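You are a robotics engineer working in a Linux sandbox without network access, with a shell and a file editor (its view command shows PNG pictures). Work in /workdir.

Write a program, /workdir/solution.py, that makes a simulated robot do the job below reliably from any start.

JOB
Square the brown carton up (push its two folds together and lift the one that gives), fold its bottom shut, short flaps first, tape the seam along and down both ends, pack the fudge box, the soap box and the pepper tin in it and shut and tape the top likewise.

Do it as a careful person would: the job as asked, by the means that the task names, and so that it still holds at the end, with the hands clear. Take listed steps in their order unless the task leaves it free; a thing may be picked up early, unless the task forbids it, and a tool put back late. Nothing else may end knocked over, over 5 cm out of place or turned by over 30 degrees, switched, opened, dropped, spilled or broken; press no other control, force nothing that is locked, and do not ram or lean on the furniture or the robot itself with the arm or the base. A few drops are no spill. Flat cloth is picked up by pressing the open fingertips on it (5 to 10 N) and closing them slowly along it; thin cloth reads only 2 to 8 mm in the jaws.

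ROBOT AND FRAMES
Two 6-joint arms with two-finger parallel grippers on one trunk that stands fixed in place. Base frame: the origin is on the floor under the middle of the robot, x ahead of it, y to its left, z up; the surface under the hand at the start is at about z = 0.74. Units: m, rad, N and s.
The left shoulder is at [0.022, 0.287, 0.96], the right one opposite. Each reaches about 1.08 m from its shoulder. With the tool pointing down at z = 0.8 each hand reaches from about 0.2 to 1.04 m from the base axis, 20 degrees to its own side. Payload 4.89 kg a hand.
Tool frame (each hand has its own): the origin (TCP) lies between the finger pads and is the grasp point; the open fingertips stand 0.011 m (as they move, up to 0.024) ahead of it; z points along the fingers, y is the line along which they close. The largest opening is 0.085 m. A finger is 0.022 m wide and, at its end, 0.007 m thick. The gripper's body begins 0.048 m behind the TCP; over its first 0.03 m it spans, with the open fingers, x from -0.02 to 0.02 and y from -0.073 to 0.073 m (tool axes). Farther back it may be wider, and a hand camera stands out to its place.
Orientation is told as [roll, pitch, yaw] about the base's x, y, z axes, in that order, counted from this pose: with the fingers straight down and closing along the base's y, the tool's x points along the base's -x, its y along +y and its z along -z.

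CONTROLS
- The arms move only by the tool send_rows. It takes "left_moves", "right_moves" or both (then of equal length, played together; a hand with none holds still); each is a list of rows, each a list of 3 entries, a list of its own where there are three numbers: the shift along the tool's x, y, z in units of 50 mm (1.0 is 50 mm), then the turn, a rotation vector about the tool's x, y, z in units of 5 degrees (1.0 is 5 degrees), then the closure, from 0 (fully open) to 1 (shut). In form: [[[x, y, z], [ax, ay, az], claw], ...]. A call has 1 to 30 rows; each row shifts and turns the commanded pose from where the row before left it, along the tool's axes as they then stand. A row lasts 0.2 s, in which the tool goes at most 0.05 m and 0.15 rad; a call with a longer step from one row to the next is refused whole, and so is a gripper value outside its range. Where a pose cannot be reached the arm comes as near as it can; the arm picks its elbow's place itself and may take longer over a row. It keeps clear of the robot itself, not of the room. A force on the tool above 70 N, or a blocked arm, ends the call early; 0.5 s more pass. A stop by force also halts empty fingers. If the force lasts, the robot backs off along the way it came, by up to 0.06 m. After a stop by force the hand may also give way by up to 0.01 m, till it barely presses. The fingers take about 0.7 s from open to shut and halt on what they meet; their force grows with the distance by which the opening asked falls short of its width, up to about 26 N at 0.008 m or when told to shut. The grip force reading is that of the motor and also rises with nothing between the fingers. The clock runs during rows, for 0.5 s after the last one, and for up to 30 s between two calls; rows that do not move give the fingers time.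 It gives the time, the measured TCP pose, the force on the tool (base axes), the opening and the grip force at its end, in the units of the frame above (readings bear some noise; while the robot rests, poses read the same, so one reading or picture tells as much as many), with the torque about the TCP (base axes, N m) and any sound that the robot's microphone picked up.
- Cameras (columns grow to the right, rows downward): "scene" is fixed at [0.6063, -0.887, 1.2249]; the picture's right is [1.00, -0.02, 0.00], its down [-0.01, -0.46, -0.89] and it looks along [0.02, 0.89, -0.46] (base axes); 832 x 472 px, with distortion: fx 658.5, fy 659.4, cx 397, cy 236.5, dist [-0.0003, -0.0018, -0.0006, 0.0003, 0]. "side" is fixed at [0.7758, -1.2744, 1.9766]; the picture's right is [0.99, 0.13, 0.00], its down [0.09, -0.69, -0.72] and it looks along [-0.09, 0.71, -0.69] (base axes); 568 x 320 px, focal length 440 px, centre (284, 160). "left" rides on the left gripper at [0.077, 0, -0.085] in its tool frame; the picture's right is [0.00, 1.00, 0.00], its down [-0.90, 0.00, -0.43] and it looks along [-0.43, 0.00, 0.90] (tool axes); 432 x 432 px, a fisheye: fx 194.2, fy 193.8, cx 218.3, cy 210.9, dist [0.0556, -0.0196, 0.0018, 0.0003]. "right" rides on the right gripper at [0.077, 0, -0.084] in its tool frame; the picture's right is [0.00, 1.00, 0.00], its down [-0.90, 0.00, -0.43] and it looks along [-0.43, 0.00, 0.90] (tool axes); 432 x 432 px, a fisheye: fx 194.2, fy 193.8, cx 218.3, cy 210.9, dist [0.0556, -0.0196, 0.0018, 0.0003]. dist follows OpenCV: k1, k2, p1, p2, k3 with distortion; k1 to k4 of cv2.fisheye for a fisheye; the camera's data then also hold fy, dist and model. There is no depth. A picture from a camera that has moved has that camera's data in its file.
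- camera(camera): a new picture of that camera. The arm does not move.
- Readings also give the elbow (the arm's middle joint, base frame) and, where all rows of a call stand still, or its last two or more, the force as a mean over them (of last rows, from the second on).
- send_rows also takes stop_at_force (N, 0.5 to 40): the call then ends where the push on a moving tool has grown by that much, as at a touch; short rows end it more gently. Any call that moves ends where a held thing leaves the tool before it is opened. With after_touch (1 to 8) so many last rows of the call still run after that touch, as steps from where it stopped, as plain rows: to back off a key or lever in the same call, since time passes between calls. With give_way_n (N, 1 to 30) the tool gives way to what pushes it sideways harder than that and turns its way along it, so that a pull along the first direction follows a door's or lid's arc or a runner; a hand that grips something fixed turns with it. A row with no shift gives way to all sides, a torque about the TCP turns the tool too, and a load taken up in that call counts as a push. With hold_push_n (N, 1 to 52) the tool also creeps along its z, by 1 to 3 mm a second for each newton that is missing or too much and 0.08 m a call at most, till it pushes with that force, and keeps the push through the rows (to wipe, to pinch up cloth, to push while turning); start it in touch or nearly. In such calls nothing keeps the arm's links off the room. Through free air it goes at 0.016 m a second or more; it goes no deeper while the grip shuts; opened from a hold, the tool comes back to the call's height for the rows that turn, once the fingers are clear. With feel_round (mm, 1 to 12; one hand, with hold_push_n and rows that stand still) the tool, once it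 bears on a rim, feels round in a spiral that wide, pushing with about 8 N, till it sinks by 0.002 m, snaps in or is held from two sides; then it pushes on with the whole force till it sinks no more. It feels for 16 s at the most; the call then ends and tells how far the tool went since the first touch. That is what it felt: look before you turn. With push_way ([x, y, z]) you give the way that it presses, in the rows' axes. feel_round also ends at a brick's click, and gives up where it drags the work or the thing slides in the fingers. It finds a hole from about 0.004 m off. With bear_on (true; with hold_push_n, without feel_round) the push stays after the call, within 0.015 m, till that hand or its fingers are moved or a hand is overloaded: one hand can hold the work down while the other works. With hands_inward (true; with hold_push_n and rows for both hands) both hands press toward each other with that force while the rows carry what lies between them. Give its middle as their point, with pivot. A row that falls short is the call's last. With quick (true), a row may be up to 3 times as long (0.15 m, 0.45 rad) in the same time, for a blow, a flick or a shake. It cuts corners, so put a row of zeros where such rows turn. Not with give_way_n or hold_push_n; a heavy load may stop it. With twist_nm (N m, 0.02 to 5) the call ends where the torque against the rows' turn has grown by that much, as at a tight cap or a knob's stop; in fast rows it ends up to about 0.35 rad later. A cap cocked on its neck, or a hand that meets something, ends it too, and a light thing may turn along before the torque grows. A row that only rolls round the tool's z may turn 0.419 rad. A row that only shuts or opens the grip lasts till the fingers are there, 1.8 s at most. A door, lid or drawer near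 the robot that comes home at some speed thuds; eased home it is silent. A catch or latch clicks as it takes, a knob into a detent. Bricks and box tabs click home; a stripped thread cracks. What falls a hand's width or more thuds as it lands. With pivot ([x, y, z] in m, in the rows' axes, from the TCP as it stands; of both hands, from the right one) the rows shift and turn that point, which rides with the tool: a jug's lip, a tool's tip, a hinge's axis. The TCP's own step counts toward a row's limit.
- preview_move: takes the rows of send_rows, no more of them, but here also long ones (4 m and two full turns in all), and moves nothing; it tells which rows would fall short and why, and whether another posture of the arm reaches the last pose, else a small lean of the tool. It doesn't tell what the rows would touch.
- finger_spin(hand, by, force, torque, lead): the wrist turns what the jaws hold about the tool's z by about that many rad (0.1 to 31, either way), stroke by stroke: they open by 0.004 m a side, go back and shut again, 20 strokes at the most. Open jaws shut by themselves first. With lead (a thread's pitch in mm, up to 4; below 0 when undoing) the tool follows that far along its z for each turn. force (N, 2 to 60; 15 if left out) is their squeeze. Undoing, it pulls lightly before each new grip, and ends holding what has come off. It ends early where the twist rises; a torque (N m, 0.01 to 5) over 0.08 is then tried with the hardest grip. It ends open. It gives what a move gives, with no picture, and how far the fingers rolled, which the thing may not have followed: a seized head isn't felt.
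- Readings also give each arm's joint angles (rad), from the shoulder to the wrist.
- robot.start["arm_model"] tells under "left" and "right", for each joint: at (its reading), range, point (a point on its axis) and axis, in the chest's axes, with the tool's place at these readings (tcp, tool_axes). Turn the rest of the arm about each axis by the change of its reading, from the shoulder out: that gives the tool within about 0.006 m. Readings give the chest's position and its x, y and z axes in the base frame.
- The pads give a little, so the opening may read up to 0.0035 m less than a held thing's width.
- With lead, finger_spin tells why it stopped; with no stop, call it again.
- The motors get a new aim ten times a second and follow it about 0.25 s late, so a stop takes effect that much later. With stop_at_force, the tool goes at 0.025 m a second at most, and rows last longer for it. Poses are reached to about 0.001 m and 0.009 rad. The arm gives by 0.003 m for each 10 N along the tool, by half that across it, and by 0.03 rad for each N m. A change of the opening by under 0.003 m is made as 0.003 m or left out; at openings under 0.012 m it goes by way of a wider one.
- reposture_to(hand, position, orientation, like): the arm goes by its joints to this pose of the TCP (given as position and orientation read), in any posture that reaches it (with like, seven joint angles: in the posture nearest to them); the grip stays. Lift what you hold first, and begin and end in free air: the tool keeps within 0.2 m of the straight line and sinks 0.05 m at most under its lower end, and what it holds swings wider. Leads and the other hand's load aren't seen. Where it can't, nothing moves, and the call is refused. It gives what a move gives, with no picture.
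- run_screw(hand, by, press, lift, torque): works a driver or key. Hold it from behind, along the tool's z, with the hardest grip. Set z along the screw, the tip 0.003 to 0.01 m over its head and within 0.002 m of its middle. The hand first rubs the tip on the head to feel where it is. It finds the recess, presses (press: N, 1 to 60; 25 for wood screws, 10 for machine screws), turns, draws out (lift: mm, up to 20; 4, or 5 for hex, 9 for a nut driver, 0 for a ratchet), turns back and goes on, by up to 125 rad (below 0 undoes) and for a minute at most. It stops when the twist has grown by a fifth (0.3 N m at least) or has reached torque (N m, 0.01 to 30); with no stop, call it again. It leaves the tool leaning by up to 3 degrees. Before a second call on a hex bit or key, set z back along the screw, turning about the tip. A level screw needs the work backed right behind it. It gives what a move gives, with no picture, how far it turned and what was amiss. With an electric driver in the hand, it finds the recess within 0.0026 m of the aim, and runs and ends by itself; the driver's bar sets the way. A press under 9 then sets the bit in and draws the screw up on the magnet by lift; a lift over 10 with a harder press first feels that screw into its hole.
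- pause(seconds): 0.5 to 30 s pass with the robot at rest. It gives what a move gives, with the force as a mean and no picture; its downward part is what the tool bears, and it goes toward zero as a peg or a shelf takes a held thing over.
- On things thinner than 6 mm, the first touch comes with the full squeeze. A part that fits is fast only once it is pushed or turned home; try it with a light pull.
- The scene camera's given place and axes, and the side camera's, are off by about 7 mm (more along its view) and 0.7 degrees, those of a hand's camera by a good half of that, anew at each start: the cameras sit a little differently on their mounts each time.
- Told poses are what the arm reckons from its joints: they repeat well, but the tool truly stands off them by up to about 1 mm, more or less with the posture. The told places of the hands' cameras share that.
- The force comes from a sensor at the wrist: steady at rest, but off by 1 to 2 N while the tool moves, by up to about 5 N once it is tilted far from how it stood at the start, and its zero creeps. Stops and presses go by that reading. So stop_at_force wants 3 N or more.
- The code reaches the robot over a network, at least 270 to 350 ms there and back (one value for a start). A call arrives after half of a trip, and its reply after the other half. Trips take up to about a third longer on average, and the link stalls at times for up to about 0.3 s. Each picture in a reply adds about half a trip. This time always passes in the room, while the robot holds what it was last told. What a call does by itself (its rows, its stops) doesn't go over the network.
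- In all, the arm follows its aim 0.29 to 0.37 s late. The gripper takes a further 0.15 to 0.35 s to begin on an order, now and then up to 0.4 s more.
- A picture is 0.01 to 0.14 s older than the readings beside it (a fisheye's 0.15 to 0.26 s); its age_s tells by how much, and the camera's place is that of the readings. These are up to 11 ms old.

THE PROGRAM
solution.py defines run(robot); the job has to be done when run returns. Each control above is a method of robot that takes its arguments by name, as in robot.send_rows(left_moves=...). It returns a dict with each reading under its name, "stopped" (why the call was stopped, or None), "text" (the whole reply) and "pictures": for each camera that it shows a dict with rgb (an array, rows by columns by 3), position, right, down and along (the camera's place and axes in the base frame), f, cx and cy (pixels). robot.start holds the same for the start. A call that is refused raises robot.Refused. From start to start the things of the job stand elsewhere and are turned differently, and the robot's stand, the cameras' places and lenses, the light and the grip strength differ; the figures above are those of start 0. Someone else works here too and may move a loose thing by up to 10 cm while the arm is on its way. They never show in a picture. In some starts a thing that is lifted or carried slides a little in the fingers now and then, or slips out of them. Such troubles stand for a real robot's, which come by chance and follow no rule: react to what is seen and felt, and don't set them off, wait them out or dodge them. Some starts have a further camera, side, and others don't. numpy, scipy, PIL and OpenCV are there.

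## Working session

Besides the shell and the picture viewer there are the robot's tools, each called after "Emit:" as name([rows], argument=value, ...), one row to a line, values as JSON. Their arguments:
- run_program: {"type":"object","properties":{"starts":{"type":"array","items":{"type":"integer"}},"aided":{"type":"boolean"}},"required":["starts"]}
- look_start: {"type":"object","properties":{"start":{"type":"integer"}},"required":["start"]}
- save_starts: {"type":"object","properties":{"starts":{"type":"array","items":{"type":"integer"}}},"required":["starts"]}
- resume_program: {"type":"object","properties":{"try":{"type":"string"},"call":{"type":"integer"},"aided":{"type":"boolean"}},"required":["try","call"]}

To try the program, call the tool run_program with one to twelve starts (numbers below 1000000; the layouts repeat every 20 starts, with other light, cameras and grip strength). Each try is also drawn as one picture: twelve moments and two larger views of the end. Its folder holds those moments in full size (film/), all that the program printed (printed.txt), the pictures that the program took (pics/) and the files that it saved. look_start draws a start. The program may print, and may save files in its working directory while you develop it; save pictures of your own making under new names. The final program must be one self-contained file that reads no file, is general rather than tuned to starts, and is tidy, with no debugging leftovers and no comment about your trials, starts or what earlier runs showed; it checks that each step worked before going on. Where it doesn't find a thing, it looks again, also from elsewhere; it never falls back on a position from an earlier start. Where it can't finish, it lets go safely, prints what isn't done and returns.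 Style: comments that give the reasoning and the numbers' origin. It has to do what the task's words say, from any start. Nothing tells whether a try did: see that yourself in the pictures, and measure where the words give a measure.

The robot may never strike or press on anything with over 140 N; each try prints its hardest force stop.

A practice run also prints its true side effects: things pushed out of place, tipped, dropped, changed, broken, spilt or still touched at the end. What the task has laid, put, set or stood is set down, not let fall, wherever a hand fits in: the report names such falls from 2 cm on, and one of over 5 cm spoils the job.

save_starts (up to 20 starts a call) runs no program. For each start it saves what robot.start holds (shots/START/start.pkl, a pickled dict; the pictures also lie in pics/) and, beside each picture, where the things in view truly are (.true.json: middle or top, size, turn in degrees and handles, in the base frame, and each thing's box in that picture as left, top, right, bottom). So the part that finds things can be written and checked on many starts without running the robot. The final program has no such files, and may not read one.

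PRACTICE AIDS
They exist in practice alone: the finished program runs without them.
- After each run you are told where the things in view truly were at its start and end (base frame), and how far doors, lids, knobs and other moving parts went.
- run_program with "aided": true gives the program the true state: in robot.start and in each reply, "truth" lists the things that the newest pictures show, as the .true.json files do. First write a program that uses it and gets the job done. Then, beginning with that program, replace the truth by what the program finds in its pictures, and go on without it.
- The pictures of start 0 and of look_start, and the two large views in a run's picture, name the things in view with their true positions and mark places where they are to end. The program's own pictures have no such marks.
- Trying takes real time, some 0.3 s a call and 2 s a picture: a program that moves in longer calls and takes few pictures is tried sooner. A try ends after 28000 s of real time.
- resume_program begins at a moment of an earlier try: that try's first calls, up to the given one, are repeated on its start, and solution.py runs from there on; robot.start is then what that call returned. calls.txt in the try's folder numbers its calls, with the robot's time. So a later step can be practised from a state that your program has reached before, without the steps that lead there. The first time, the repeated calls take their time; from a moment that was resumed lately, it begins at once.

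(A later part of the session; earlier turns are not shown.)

```bash
cd /workdir && wc -l src/*.py && cat build.sh && ls runs | tail -20 && (timeout 560 python3 -u mock.py 2>&1 | tail -40)
```

```text
   106 src/a_geometry.py
   207 src/b_motion.py
   278 src/c_vision.py
   201 src/d_things.py
   461 src/e_poses.py
   689 src/f_job.py
   103 src/z_debug.py
  2045 total
#!/bin/bash
# build.sh [state.pkl 'code']  -> dev solution
cd /workdir; cat src/[a-f]_*.py src/z_debug.py > solution.py
if [ -n "$1" ]; then printf 'RESUME = ("/workdir/%s", """%s""")\n' "$1" "$2" >> solution.py; else echo 'RESUME = None' >> solution.py; fi
python3 -c "import ast;ast.parse(open('solution.py').read())"
025_start13
025_start6
025_start8
026_start11
026_start13
026_start17
026_start6
026_start7
026_start8
027_start7
028_start13
029_start1
029_start17
029_start2
029_start3
029_start4
029_start5
029_start6
029_start7
030_start17
 0 800s carries 3 cpu 7
 1 811s carries 4 cpu 7
 2 812s carries 4 cpu 6
 3 825s carries 4 cpu 7
 4 828s carries 4 cpu 7
 5 825s carries 4 cpu 8
 6 880s carries 6 cpu 10
 7 810s carries 4 cpu 7
      left fixed ball 24 -22
 8 823s carries 4 cpu 6
    pick:599<pack:634 T left fixed ball 32 -2
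 9 822s carries 4 cpu 7
 10 811s carries 4 cpu 7
 11 802s carries 3 cpu 5
    square_up:239  right fing loose 1
 12 810s carries 4 cpu 7
 13 811s carries 4 cpu 7
 14 823s carries 4 cpu 7
 15 833s carries 4 cpu 9
 16 784s carries 3 cpu 11
 17 828s carries 4 cpu 9
      left fixed ball 24 -12
 18 808s carries 4 cpu 7
      left fixed ball 24 -0
 19 821s carries 4 cpu 9
      left fixed ball 17 -2
```

```bash
cd /workdir && cat src/f_job.py | sed -n 1,420p
```

```text
# ------------------------------------------------------------------- the job

class Job:
    def __init__(self, robot):
        self.robot, self.arms = robot, Arms(robot)
        self.mounts = dict.fromkeys(HANDS, np.zeros(6))
        self.wood = self.room = self.flat = self.carton = self.gun_home = self.roller = None
        self.gun_way = []                           # the poses through which the gun was picked up
        self.state = State(OPEN, OPEN, True)
        self.feet = dict.fromkeys(GOODS, BOARD)     # the height that each of the goods stands at
        self.slips = {}                             # for a hand that holds something: how that has slid
        self.load, self.clamped = None, False       # the goods in the left hand; the carton between both

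    # ---- trying again

    def attempt(self, step, *args, hands=HANDS, tries=4):
        """Does a step. When it has not worked, the hands are freed and it begins anew, with a new look."""
        for number in range(1, tries + 1):
            try:
                return step(*args)
            except Trouble as trouble:
                print(f'{step.__name__.replace("_", " ")}, try {number}: {trouble}')
                self.free_hands(hands)
                if number == tries:
                    raise

    def free_hands(self, hands):
        """Sets down whatever is held, and leaves the hands high over the table."""
        arms = self.arms

        def back_out():
            arms.go(step=0.008, **{hand: shifted(arms.aim[hand], -0.03 * arms.aim[hand][1][:, 2]) for hand in hands})

        def rise():
            arms.go(step=0.02, **{hand: shifted(arms.aim[hand], max(0, TABLE + 0.32 - arms.aim[hand][0][2]) * Z)
                                  for hand in hands})

        def park():
            arms.travel(**{hand: list(self.room.surveying())[-1][hand] for hand in hands})

        for part in (self.release_carton, self.put_gun_back, back_out, rise, self.put_goods_back, park):
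            for _ in range(2 if self.room else 0):
                with contextlib.suppress(Trouble):
                    part()
                    break

    # ---- looking

    def look(self, hands=HANDS):
        self.arms.rest()        # a picture is up to 0.26 s older than the pose told with it
        return [View(self.robot.camera(camera=hand)['pictures'][hand], self.mounts[hand], self.wood) for hand in hands]

    def spots(self, x, y, step=0.006):
        """Places all over a part of the table."""
        own = grid(np.arange(*x, step), np.arange(*y, step), [0])
        return np.c_[to_base(self.room.table, own)[:, :2], np.full(len(own), self.room.table[2])]

    def survey(self):
        """Finds the table, learns how the cameras sit and finds the things."""
        first = self.look()
        table, score, _ = find_table(first)
        if score < 0.4:
            # The table lies ahead and to the right.
            self.arms.travel(left=vantage('left', np.array([0.5, 0.0, TABLE]), 0.45, 15),
                             right=vantage('right', np.array([0.6, -0.4, TABLE]), 0.45, 15))
            raise Trouble('the table is not found')
        series = [first]
        for poses in Room(table).surveying():
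            self.arms.travel(**poses)
            series.append(self.look())
        for hand, views in zip(HANDS, zip(*series)):
            self.mounts[hand] = calibrate(views)[0]
        views = series[0] + series[-1]
        table = fit(TABLE_RIM, views, table)[0]
        self.wood = wood_tint(views, table)
        for view in sum(series, []):
            view.wood = self.wood
        room = self.room = Room(table, free_depth(views, table))

        def in_any_look(name, find, least):
            place, score, _ = max(map(find, series), key=lambda found: found[1])
            require(score > least, f'the {name} is not found')
            return place

        places = np.vstack([self.spots((0.3, 0.7), (0.03, 0.32), 0.008) + [0, 0, yaw] for yaw in span(0.8, 0.05)])
        self.flat = in_any_look('flat carton', lambda views: find_flat(views, places), SURE_FLAT)
        spots = self.spots((0.55, 0.95), (0, 0.45))
        room.gun = in_any_look('tape gun', lambda views: find_gun(views, spots), SURE)
        spots = self.spots((0, 0.4), (0, 0.42)) * [1, 1, 0] + BOARD * Z
        for name in GOODS:
            if name == 'fudge box':
                # Its colour is that of much else, so it is sought on the board, which the soap gives away.
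                room.board = find_board(series[-1][:1], room.goods['soap box'])[0]
                spots = spots[within(room.board, BOARD_HALF, spots)]
            room.goods[name] = in_any_look(name, lambda views: find_goods(name, views[:1], spots), SURE_FLAT)
            spots = spots[norm(spots[:, :2] - room.goods[name][:2]) > 0.07]

    def home_in(self, name, place, find, hover, reach=0.12):
        """Hovers over a thing until a look from there shows it where it was thought to be.

        Where that look is unsure, the hands step back and look farther round.
        """
        def stays(found):
            return norm((found - place) * [1, 1, 0.15]) < 0.015

        wider, at_rest = 0.12, False        # a thing may have been moved by 0.1 m
        for _ in range(5):
            poses = hover(place)
            self.arms.travel(**poses)
            found, sure = find(self.look(list(poses)), place, reach)
            if stays(found) and (sure or at_rest):
                return found if sure else place
            if not sure:
                self.arms.travel(**self.room.watching(spot(place, 0, 0, 0.1), list(poses)))
                found, sure = find(self.look(list(poses)), place, wider)
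                wider, at_rest = 0.3, sure and stays(found)
            place = found if sure else place
        raise Trouble(f'the {name} is not found')

    def find_flat(self, views, near, reach):
        place, score, _ = max(fit(FLAT, views, near), find_flat(views, around(near, reach, 3 * min(reach, 0.12))),
                              key=lambda found: found[1])
        return place, score > SURE_FLAT and norm(place[:2] - near[:2]) < 1.5 * reach

    def find_gun(self, views, near, reach):
        place, score, _ = find_gun(views, around(moved(near, 0.038, 0.01), reach, 0, 0.005))
        return np.r_[place[:2], near[2] + wrap(place[2] - near[2])], score > SURE

    def find_carton(self, views, near, reach):
        place, score, _ = find_carton(self.state, views, near, reach)
        return place, score > SURE and norm(place[:2] - near[:2]) < 1.5 * reach

    def approach_carton(self, hover):
        # From close by too little of the carton is seen to search for it; there it is only confirmed.
        self.carton = self.home_in('carton', self.carton, self.find_carton, hover, 0.016)

    def watching(self, place, aside=50):
        return self.room.watching(spot(place, 0, 0, self.state.top - 0.08), aside=aside)

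    def watch_carton(self, aside=50):
        """Both hands step back and look at the carton."""
        self.arms.travel(**self.watching(self.carton, aside))
        return self.look()

    def expect(self, state, complaint):
        """The carton has to look more like a new state than like the one that it was in."""
        old, self.state = self.state, state
        views = self.watch_carton()
        found = {s: find_carton(s, views, self.carton, 0.12) for s in {old, state}}
        if max(score for _, score, _ in found.values()) < SURE and {old.upper, old.lower} <= {OPEN, SHUT}:
            # It may have tumbled onto any side.
            found = {s: find_carton(s, views, self.carton, 0.3) for s in itertools.accumulate(
                range(3), lambda s, _: s.turned(), initial=old)}
        seen = max(found, key=lambda s: found[s][1])
        require(found[seen][1] > SURE, 'the carton is not found')
        self.state, self.carton = seen, found[seen][0]
        require(seen == state, complaint)

    def check_slip(self, hand, shape, grip, view=None):
        """Measures how what a hand holds has slid between its pads."""
        view = (view or self.look([hand])[0]).in_hand(self.arms.pose(hand))
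        places = around(self.slips[hand], 0.045, 0.27, 0.0025, 0.045)
        far = norm((places - self.slips[hand]) * [1, 1, 0.07])
        slip, score, _ = search(shape.in_hand(grip), [view], places, -np.minimum(4 * far, 0.07))
        require(score > SURE, 'what the hand holds is not seen in it')
        self.slips[hand] = slip

    def holding(self, hand, pose):
        return allowing(pose, self.slips[hand])

    # ---- feeling

    def zeros(self):
        self.arms.rest()
        return {hand: self.arms.force(hand) for hand in HANDS}

    def press(self, hands, force, zeros):
        """Goes down in short steps till each hand bears on what is under it with a force."""
        arms = self.arms
        for _ in range(12):
            missing = {hand: force - (arms.force(hand) - zeros[hand])[2] for hand in hands}
            if max(missing.values()) < 1.5:
                return
            # An arm and the card under it give by about 0.5 mm for a newton.
            arms.go(step=0.003, **{hand: shifted(arms.aim[hand], -Z * np.clip(0.0005 * m, -0.001, 0.003))
                                   for hand, m in missing.items()})
        raise Trouble('a hand finds nothing to press on')

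    def lift_off(self, hands):
        """Fingers that leave a surface open a little, or they would be told to have lost it."""
        arms = self.arms
        arms.go(step=0.008, **{hand: shifted(arms.aim[hand], 0.03 * Z) + (max(0, arms.closure[hand] - 0.08),)
                               for hand in hands})

    # ---- squaring up

    def slide_flat(self):
        """Slides the flat carton, if need be, to where there is room for a hand at either fold."""
        arms, room = self.arms, self.room
        for _ in range(4):
            flat = self.flat = self.home_in('flat carton', self.flat, self.find_flat, lambda flat: on_flat(flat, 0.16))
            if min(room.squaring_margins(flat)) > 0:
                return
            goal, margin = best(nearest_first(around(flat, 0.12, 0.5, 0.015, 0.1), flat), room.squaring_margins, 0.008)
            require(margin > -0.005, 'there is no room to square the carton up')
            if norm((goal - flat) * [1, 1, 0.2]) < 0.01:
                return
            zeros = self.zeros()
            arms.go(step=0.025, **on_flat(flat, 0.022))
            self.press(HANDS, 9, zeros)
            lower = {hand: arms.aim[hand][0] - pose[0] for hand, pose in on_flat(flat, 0).items()}
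            ways = [on_flat(place, 0) for place in np.linspace(flat, goal, 6)[1:]]
            arms.go(step=0.005, swing=0.03, **{hand: [shifted(way[hand], lower[hand]) for way in ways] for hand in HANDS})
            self.lift_off(HANDS)
            self.flat = goal
        raise Trouble('the flat carton does not slide')

    def sweep_fold(self, touching, x, start, end):
        angles = np.linspace(start, end, abs(end - start) // 3 + 1)[1:]
        self.arms.play({'right': [raising(touching, x, angle) for angle in angles]})

    def bend_over(self, touching, x, start):
        """The card springs back by about 45 degrees, and by less the longer it is held."""
        self.sweep_fold(touching, x, start, 135)
        self.arms.rest(9)
        self.sweep_fold(touching, x, 135, 96)
        self.arms.shift('right', 0.03 * (x + Z), step=0.005)
        self.arms.shift('right', 0.05 * (x + Z))

    def square_up(self):
        """The hands push the folds together, and the right one lifts its fold, which gives."""
        arms = self.arms
        self.slide_flat()
        flat = self.flat = self.home_in('flat carton', self.flat, self.find_flat, lambda flat: at_folds(flat, 0.012, 0.12), 0.016)
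        x = axes(flat)[0]
        arms.go(step=0.025, **at_folds(flat, 0.012, 0.07))
        require(not arms.go(touch=6, step=0.005, **at_folds(flat, 0.012)), 'a hand has come down on something')
        arms.go(step=0.003, **at_folds(flat, 0.004))
        require(arms.go(touch=5, step=0.002, **at_folds(flat, -0.006)), 'the folds are not felt')
        left, right = arms.aim['left'], arms.aim['right']
        arms.shift('right', -0.026 * x, step=0.003)
        require(arms.force('left') @ x < -10, 'the carton is not between the hands')
        self.sweep_fold(right, x, 3, 45)
        require(abs(arms.force('right') @ x) < 15, 'the fold has not given')
        arms.go(step=0.01, left=leaning_back(left, x))
        self.sweep_fold(right, x, 45, 87)
        arms.shift('left', 0.02 * Z - 0.015 * x, step=0.005)
        arms.shift('left', 0.2 * Z - 0.05 * x)
        arms.travel(**self.room.watching(spot(flat, -0.15, 0, 0.15), ['left']))
        self.bend_over(right, x, 87)
        self.carton = moved(flat, -SHORT_WALL / 2 - 0.005)
        self.true_up()

    def true_up(self):
        """Measures how far the walls are off square, and bends them over again if they have sprung back."""
        for _ in range(4):
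            views = self.watch_carton()
            self.carton, skew, score = find_skew(views, self.carton)
            require(score > SURE, 'the carton has not come up')
            if skew > -4:
                return
            flat = moved(self.carton, SHORT_WALL / 2 - 0.003)
            touching, x = at_folds(flat, 0)['right'], axes(flat)[0]
            start = int(90 + skew - 15)
            self.arms.travel(right=shifted(raising(touching, x, start), 0.05 * (x + Z)) + (HALF_OPEN,))
            self.arms.go(step=0.015, right=raising(touching, x, start))
            self.bend_over(touching, x, start)
        raise Trouble('the carton does not stay square')

    # ---- turning the carton over

    def stand_on(self, lower):
        """Turns the carton till it stands on an end with such flaps, and with its other end open."""
        goal = State(OPEN, lower, False)
        while self.state != goal:
            self.turn_over(self.room.work_place(lower) if self.state.turned() == goal else None)

    def turn_over(self, wish):
        """A quarter turn that brings the carton's near side to the top."""
        before, after = self.state, self.state.turned()
        high = np.hypot(before.level, after.level) + 0.018      # what swings under the middle clears the table
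        goal = self.carton if wish is None else wish
        if self.room.landing((self.carton, before.level), goal, after.level, high, 90)[1] < 0.003:
            self.move_carton(self.room.turning_place(before.level, after.level, high))
        try:
            self.carry(self.carton if wish is None else wish, after, high)
        except Trouble:
            if not self.clamped:
                raise
            self.free_hands(HANDS)      # the look tells on which side it has come to rest
        self.expect(after, 'the carton has not turned over')

    def move_carton(self, wish):
        self.carry(wish, self.state, self.state.level + 0.02)
        self.expect(self.state, 'the carton has fallen over')

    def carry(self, wish, state, high):
        """Both hands clamp the carton by its short walls and set it down near a wished place."""
        arms, room, turned = self.arms, self.room, 90 * (state != self.state)
        self.approach_carton(lambda place: over_walls(place, self.state.top))
        start = self.carton, self.state.level
        place, margin = room.landing(start, wish, state.level, high, turned)
        require(margin > -0.005, 'there is no room to carry the carton')
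        ways = room.carrying_plan(start, (place, state.level), high, turned)[0]

        def go(first, last, **options):
            return arms.go(**{hand: way[first:last] for hand, way in ways.items()}, **options)

        def squeeze():
            right, left = (arms.force(hand) - zeros[hand] for hand in ('right', 'left'))
            return (right - left) @ unit(arms.aim['right'][0] - arms.aim['left'][0]) / 2

        go(0, 1, step=0.025, swing=0.1)
        zeros = self.zeros()
        go(1, 2, step=0.004)
        require(squeeze() > 9, 'the carton is not felt between the hands')
        self.clamped = True
        go(2, 3, step=0.01)
        go(3, -2, step=0.012, swing=0.07)
        require(squeeze() > 6, 'the carton has left the hands')
        go(-2, -1, step=0.01)
        self.release_carton()
        self.carton = place
        arms.go(step=0.025, swing=0.1, **over_walls(place, state.top))

    def release_carton(self):
        """Lowers a clamped carton till the table takes it, and parts the hands."""
        arms = self.arms
        if self.clamped:
            low = min(arms.aim[hand][0][2] for hand in HANDS) - TABLE - 0.045
            arms.go(touch=4, step=0.003, **{hand: shifted(arms.aim[hand], -low * Z) for hand in HANDS})
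            self.clamped = False
            left, right = (arms.aim[hand][0] for hand in HANDS)
            self.carton = np.r_[(left + right)[:2] / 2, np.arctan2(*(right - left)[1::-1])]
            arms.go(step=0.005, **{hand: shifted(arms.aim[hand], 0.03 * s * axes(self.carton)[0])
                                   for hand, s in SIDE.items()})

    def make_room(self):
        """Brings the carton to where the arms have room for the flaps and the tape."""
        for _ in range(3):
            if min(self.room.work_margins(self.carton, self.state.lower)) > 0.003:
                return
            goal = self.room.work_place(self.state.lower)
            if norm((goal - self.carton) * [1, 1, 0.2]) < 0.015:
                return
            self.move_carton(goal)
        raise Trouble('the carton does not come to its place')

    # ---- the flaps

    def sweep_flaps(self, poses, start, end, **options):
        angles = np.linspace(start, end, abs(end - start) // 6 + 2)[1:]
        ways = [poses(self.carton, self.state.level, angle) for angle in angles]
        return self.arms.play({hand: [way[hand] for way in ways] for hand in HANDS}, **options)

    def fold_short_flaps(self):
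        """Held at 152 degrees for 8 s, they spring back to about 90."""
        arms, level = self.arms, self.state.level
        self.approach_carton(lambda place: on_short_flaps(place, level + 0.08, -25))
        arms.go(step=0.02, **on_short_flaps(self.carton, level, -25))
        require(not self.sweep_flaps(on_short_flaps, -25, 152, touch=18), 'a short flap is blocked')
        arms.rest(8)
        self.sweep_flaps(on_short_flaps, 152, 100)
        arms.go(step=0.015, **on_short_flaps(self.carton, level + 0.01, 70))
        arms.go(step=0.025, **on_short_flaps(self.carton, level + 0.13, 60))
        self.expect(self.state._replace(upper=SHORTS_IN), 'the short flaps have not stayed in')

    def fold_long_flaps(self):
        """Held shut for 8 s, they stay near enough for one hand to press both down."""
        arms, level = self.arms, self.state.level
        self.approach_carton(lambda place: on_long_flaps(place, level + 0.075, -15))
        arms.go(step=0.02, **on_long_flaps(self.carton, level, -15))
        if self.sweep_flaps(on_long_flaps, -15, 86, touch=15):
            # They jam on the edges of a short flap that stands over 10 degrees proud.
            self.free_hands(HANDS)
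            self.fold_short_flaps()
            raise Trouble('a long flap is blocked')
        self.sweep_flaps(on_long_flaps, 86, 92)
        arms.rest(8)
        self.sweep_flaps(on_long_flaps, 92, 40)
        arms.go(step=0.025, **on_long_flaps(self.carton, level + 0.09, 20))
        self.expect(self.state._replace(upper=AJAR), 'the long flaps have not stayed in')

    # ---- the tape

    def check_gun(self):
        self.check_slip('right', GUN, (GUN_GRIP[0] + GUN_MID * Z, GUN_GRIP[1]))

    def gun_room(self):
        return self.room.for_handling('tape gun', self.carton, self.state)

    def spy_gun(self):
        def hover(gun):
            return {'right': on_gun(gun, 0.1, self.gun_room().way_to_move_gun(gun, gun)[0]) + (0.4,)}

        self.put_gun_back()
        self.room.gun = self.home_in('tape gun', self.room.gun, self.find_gun, hover)
        if self.gun_home is None:
            self.gun_home = self.room.gun
        return self.room.gun

    def grip_gun(self, gun, grip):
        arms = self.arms
        arms.travel(right=on_gun(gun, 0.1, grip))
        arms.go(step=0.025, right=on_gun(gun, 0.05, grip))
        require(not arms.go(touch=8, step=0.005, right=on_gun(gun, 0, grip)), 'the hand has come down on the tape gun')
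        seen, sure = self.find_gun(self.look(['right']), gun, 0.03)
        require(grip is not GUN_GRIP or sure and norm((seen - gun) * [1, 1, 0.06]) < 0.01,
                'the tape gun is not between the fingers')
        arms.grip('right', grip[2])
        self.slips['right'] = np.zeros(3)
        require(grip[2] < 1 or 0.015 < arms.opening('right') < 0.028, "the tape gun's handle is not in the jaws")

    def release_gun(self):
        arms = self.arms
        arms.grip('right', 0.4)
        del self.slips['right']
        self.gun_way = []
```

```bash
cd /workdir && cat src/f_job.py | sed -n 420,700p
```

```text
        self.gun_way = []
        arms.shift('right', 0.05 * Z, step=0.015)
        arms.shift('right', max(0, TABLE + 0.13 - arms.aim['right'][0][2]) * Z)

    def move_gun(self, gun, goal):
        grip, goal = self.gun_room().way_to_move_gun(gun, goal)
        self.grip_gun(gun, grip)
        self.arms.go(step=0.008, swing=0.06, right=level_way(gun, goal, 0.001, grip))
        self.room.gun = goal
        self.release_gun()

    def take_gun(self):
        """Picks the gun up and turns it nose down."""
        arms, room = self.arms, self.gun_room()
        for _ in range(4):
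            gun = self.spy_gun()
            place = room.place_to_raise_gun(gun)
            grip, goal = room.way_to_move_gun(gun, place)
            if grip is GUN_GRIP and np.allclose(goal[:2], place[:2]):
                break
            self.move_gun(gun, place)
        else:
            raise Trouble('the tape gun cannot be brought within reach')
        zero = arms.force('right')
        self.grip_gun(gun, grip)
        self.gun_way = level_way(gun, place, GUN_LOW)[::1 if norm(place - gun) else 6] + list(standing_up(place))
        arms.go(step=0.012, swing=0.09, right=self.gun_way)
        require((zero - self.zeros()['right'])[2] > 3, 'the tape gun has not come up')
        self.check_gun()

    def put_gun_back(self):
        """Takes the gun back along the way that it came."""
        arms = self.arms
        if self.roller is not None:
            self.leave_seam()
        if 'right' not in self.slips:
            return
        if self.gun_way and arms.opening('right') > 0.012:
            with contextlib.suppress(Trouble):
                self.check_gun()
            way = [self.holding('right', pose) for pose in self.gun_way]
            nearest = np.argmin([apart(arms.aim['right'], pose, 0.1, 0.1) for pose in way])
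            arms.go(step=0.025, swing=0.09, right=way[nearest])
            arms.go(step=0.012, swing=0.09, right=way[nearest::-1])
            arms.shift('right', -2 * GUN_LOW * Z, touch=6, step=0.003)
        self.release_gun()

    def return_gun(self):
        """The gun has to end where it was taken from, also if it has been dropped."""
        for _ in range(4):
            gun = self.spy_gun()
            if norm(gun[:2] - self.gun_home[:2]) < 0.025 and abs(wrap(gun[2] - self.gun_home[2])) < 0.25:
                self.gun_home = None
                return
            self.move_gun(gun, self.gun_home)
        raise Trouble('the tape gun is not in its place')

    def move_roller(self, *way, step=0.005, swing=0.04):
        for self.roller in way:
            pose = self.holding('right', rolling(self.carton, self.state.level, *self.roller))
            self.arms.go(step=step, swing=swing, right=pose)

    def land(self, point, normal, force):
        """Sets the roller on a face. Gives a function that rolls it on through points with that force."""
        normal = np.array(normal, float)
        x = axes(self.carton)[0]
        self.move_roller(np.r_[point[:2] + AIR * normal, point[2]], step=0.01)
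        self.check_gun()
        zero, off = self.arms.force('right'), AIR       # off learns by force where the face truly is

        def roll(*points):
            nonlocal off
            for *axle, nose in points:
                self.move_roller(np.r_[axle + off * normal - force * give(nose) @ normal, nose])
                felt = (self.arms.force('right') - zero) @ np.c_[x, Z]
                off += np.clip(0.7 * (felt @ normal - force) * (normal @ give(nose) @ normal), -0.003, 0.003)
                require(abs(felt @ normal[::-1]) < 6, 'the roller is caught')
            return felt @ normal

        require(any(roll(point) > force - 1.8 for _ in range(10)), 'the roller finds no card')
        return roll

    def lay_tape(self):
        arms, place, level = self.arms, self.carton, self.state.level
        self.land(UP_THE_END[0], (1, 0), 6.5)(*UP_THE_END[1:])
        self.move_roller(*[(x, z, NOSE_START) for x, z in ROUND_THE_EDGE])
        roll = self.land(ONTO_THE_TOP[0], (0, 1), 8)
        roll(*ONTO_THE_TOP[1:])
        # The first 60 mm of tape hold the flaps while the left hand changes sides.
        self.state = self.state._replace(upper=SHUT)
        self.lift_off(['left'])
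        arms.go(step=0.02, left=out_of_the_way(place, level))
        roll(ONTO_THE_TOP[-1], *ALONG_THE_TOP)
        arms.go(step=0.02, left=beside_tape(place, level, 0.03))
        zeros = self.zeros()
        arms.go(step=0.008, left=beside_tape(place, level, 0.003))
        self.press(['left'], 17, zeros)
        self.move_roller(*[(-x, z, NOSE_END) for x, z in ROUND_THE_EDGE[::-1]])
        roll = self.land(DOWN_THE_END[0], (-1, 0), 6.5)
        roll(*DOWN_THE_END[1:])
        # Tipping the gun brings its blade onto the tape, which parts with a snap.
        arms.heard = ''
        for nose in range(NOSE_END - 8, NOSE_CUT - 1, -3):
            roll((-WALL_X, LEG_Z, nose))
            if 'snap' in arms.heard:
                return
        raise Trouble('the tape is not cut')

    def leave_seam(self):
        """From anywhere on the roller's way, the gun goes back over the carton, past the left hand."""
        x, z, nose = self.roller
        out = np.clip(x * 1.25, -0.16, 0.19) if z < TOP_Z - 0.01 else x
        self.move_roller((out, z + 0.015 * (out == x), nose), step=0.006)
        self.lift_off(['left'])
        self.arms.go(step=0.02, left=out_of_the_way(self.carton, self.state.level))
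        way = [(out, 0.11, nose)] + [(0, 0.11, 0)] * bool(out < 0) + [(0.19, 0.11, NOSE_START)]
        self.move_roller(*way, step=0.02, swing=0.08)
        self.roller = None
        self.arms.shift('left', 0.06 * Z)

    def tape(self):
        """The left hand holds the flaps down; the gun rolls up the right end, along and down the left end."""
        arms, level, shut = self.arms, self.state.level, self.state._replace(upper=SHUT)
        self.approach_carton(lambda place: {**self.watching(place), 'left': astride(place, level, 0.12)})
        zeros = self.zeros()
        arms.go(step=0.01, left=astride(self.carton, level, 0.006))
        self.press(['left'], 17, zeros)
        views = self.look()
        (place, score, _), before = (find_carton(state, views, self.carton, 0.008) for state in (shut, self.state))
        require(score >= before[1], 'the flaps are not shut under the hand')
        self.carton = place
        self.attempt(self.take_gun, hands=['right'], tries=6)
        self.press(['left'], 17, zeros)
        self.move_roller((0.19, max(LEG_Z, 0.057 - level), NOSE_START), step=0.02, swing=0.08)
        self.check_gun()
        self.lay_tape()
        self.attempt(self.return_gun, hands=['right'], tries=6)
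        views = self.watch_carton(aside=90)
        self.carton = find_carton(shut, views, self.carton, 0.12)[0]
        require(min(taped_shares(views, self.carton, level)) > 0.8, 'the tape does not cover the seam and both ends')

    # ---- packing

    def find_goods(self, name, views, near, reach):
        """Looks on the board, on the table and in the carton, and notes what the thing stands on."""
        spots = around(near, reach, 0, 0.005)
        for other, place in self.room.goods.items():
            if other != name:
                spots = spots[norm(spots[:, :2] - place[:2]) > 0.05]
        spots[:, 2] = BOARD * within(self.room.board, BOARD_HALF, spots)
        spots[within(self.carton, [HALF_LENGTH, HALF_WIDTH], spots), 2] = FLOOR
        spots[within(self.carton, [0.045, HALF_WIDTH], spots), 2] = PACKING[name][1]
        place, score, foot = find_goods(name, views, spots)
        place[2] = near[2] + wrap(place[2] - near[2], np.pi) * (name != 'pepper tin')
        if score > SURE:
            self.room.goods[name], self.feet[name] = place, foot
        return place, score > SURE

    def check_goods(self, name, view):
        # Under the hand the goods are as dark as the gripper, but nothing hides them down to its palm.
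        view.clear[:int(view.picture['cy'] + 115)] = 1
        self.check_slip('left', goods_shape(name, 0, True), on_goods(name, np.zeros(3), -TABLE), view)

    def pick(self, name):
        arms, room = self.arms, self.room

        def way(place):
            return room.for_handling(name, self.carton, self.state).way_to_pick(name, place, self.feet[name])

        def hover(place):
            return {'left': on_goods(name, way(place)[0], 0.13) + (0,)}

        def find(views, near, reach):
            return self.find_goods(name, views, near, reach)

        arms.travel(left=shifted(hover(room.goods[name])['left'], (CARRY_HEIGHT - 0.13) * Z))
        place, aside = way(self.home_in(name, room.goods[name], find, hover))
        foot = self.feet[name]
        arms.travel(step=0.025, left=on_goods(name, place, foot + 0.055, aside))
        require(not arms.go(touch=6, step=0.005, left=on_goods(name, place, foot, aside)),
                f'the hand has come down on the {name}')
        arms.grip('left', 1)
        self.load, self.slips['left'], room.goods[name] = name, np.zeros(3), place
        require(abs(arms.opening('left') - GOODS[name][1][1]) < 0.006, f'the {name} is not in the jaws')
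        arms.shift('left', 0.03 * Z, step=0.01)
        arms.go(step=0.025, left=on_goods(name, place, CARRY_HEIGHT))

    def set_down(self, place, foot):
        """Lowers the held goods till they stand, and lets go."""
        arms, name = self.arms, self.load

        def at(height):
            return self.holding('left', on_goods(name, place, height))

        touched = arms.go(touch=5, step=0.005, left=at(foot + 0.012)) or arms.go(touch=4, step=0.002, left=at(foot - 0.015))
        # It may have slid down in the fingers by as much as the pads reach over it.
        require(touched and arms.aim['left'][0][2] - at(foot)[0][2] < 0.02, f'the {name} has not come to stand')
        arms.grip('left', 0)
        self.load, self.room.goods[name], self.feet[name] = None, place, foot
        arms.go(step=0.02, left=on_goods(name, place, CARRY_HEIGHT))

    def put_goods_back(self):
        arms, name = self.arms, self.load
        if name and arms.opening('left') > 0.02:
            place = self.room.goods[name]
            arms.travel(step=0.03, swing=0.1, left=on_goods(name, place, CARRY_HEIGHT))
            self.set_down(place, self.feet[name])
        self.load = None

    def pack(self, name):
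        def over(place):
            return on_goods(name, packed(name, place), CARRY_HEIGHT)

        self.approach_carton(lambda place: {**self.watching(place), 'left': over(place) + (0,)})
        self.pick(name)
        self.arms.travel(step=0.03, swing=0.1, left=over(self.carton))
        # The goods fill the left camera's picture, so the right one tells whether the carton is still there.
        left, right = self.look()
        place, sure = self.find_carton([right], self.carton, 0.12)
        require(not sure or norm((place - self.carton) * [1, 1, 0.15]) < 0.025, 'the carton has been moved')
        self.check_goods(name, left)
        require(abs(self.slips['left'][2]) < 0.12, f'the {name} has turned in the fingers')
        goal = packed(name, self.carton)
        self.set_down(goal, PACKING[name][1])
        views = self.look()
        self.carton = self.find_carton(views, self.carton, 0.12)[0]
        place, sure = self.find_goods(name, views[:1], goal, 0.04)
        # The short flaps pass the stack with 11 mm to spare; across the carton there is more room.
        along, across, _ = np.abs(to_own(packed(name, self.carton), spot(place)))
        across += GOODS[name][1][0] / 2 * abs(place[2] - goal[2])
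        require(sure and across < 0.01 and along < 0.016, f'the {name} is not in its place')
        del self.room.goods[name]

    # ---- the whole

    def shut_and_tape(self):
        for step in (self.make_room, self.fold_short_flaps, self.fold_long_flaps):
            self.attempt(step)
        self.attempt(self.tape, tries=3)

    def close_bottom(self):
        self.attempt(self.stand_on, OPEN)
        self.shut_and_tape()

    def stand_upright(self):
        self.attempt(self.stand_on, SHUT)
        self.attempt(self.make_room)

    def stages(self):
        """What is to be done, in its order."""
        return [('finding the things', lambda: self.attempt(self.survey)),
                ('squaring the carton up', lambda: self.attempt(self.square_up)),
                ('shutting and taping its bottom', self.close_bottom),
                ('standing it on its bottom', self.stand_upright),
                *[(f'packing the {name}', lambda name=name: self.attempt(self.pack, name, tries=6))
                  for name in PACKING],
                ('shutting and taping its top', self.shut_and_tape)]


def run(robot):
    job = Job(robot)
    stages = job.stages()
    try:
        while stages:
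            stages[0][1]()
            del stages[0]
        print('The carton is packed and taped shut.')
    except Trouble as trouble:
        job.free_hands(HANDS)
        print(f'Stopped, because {trouble}. Not done: {", ".join(name for name, _ in stages)}.')
```

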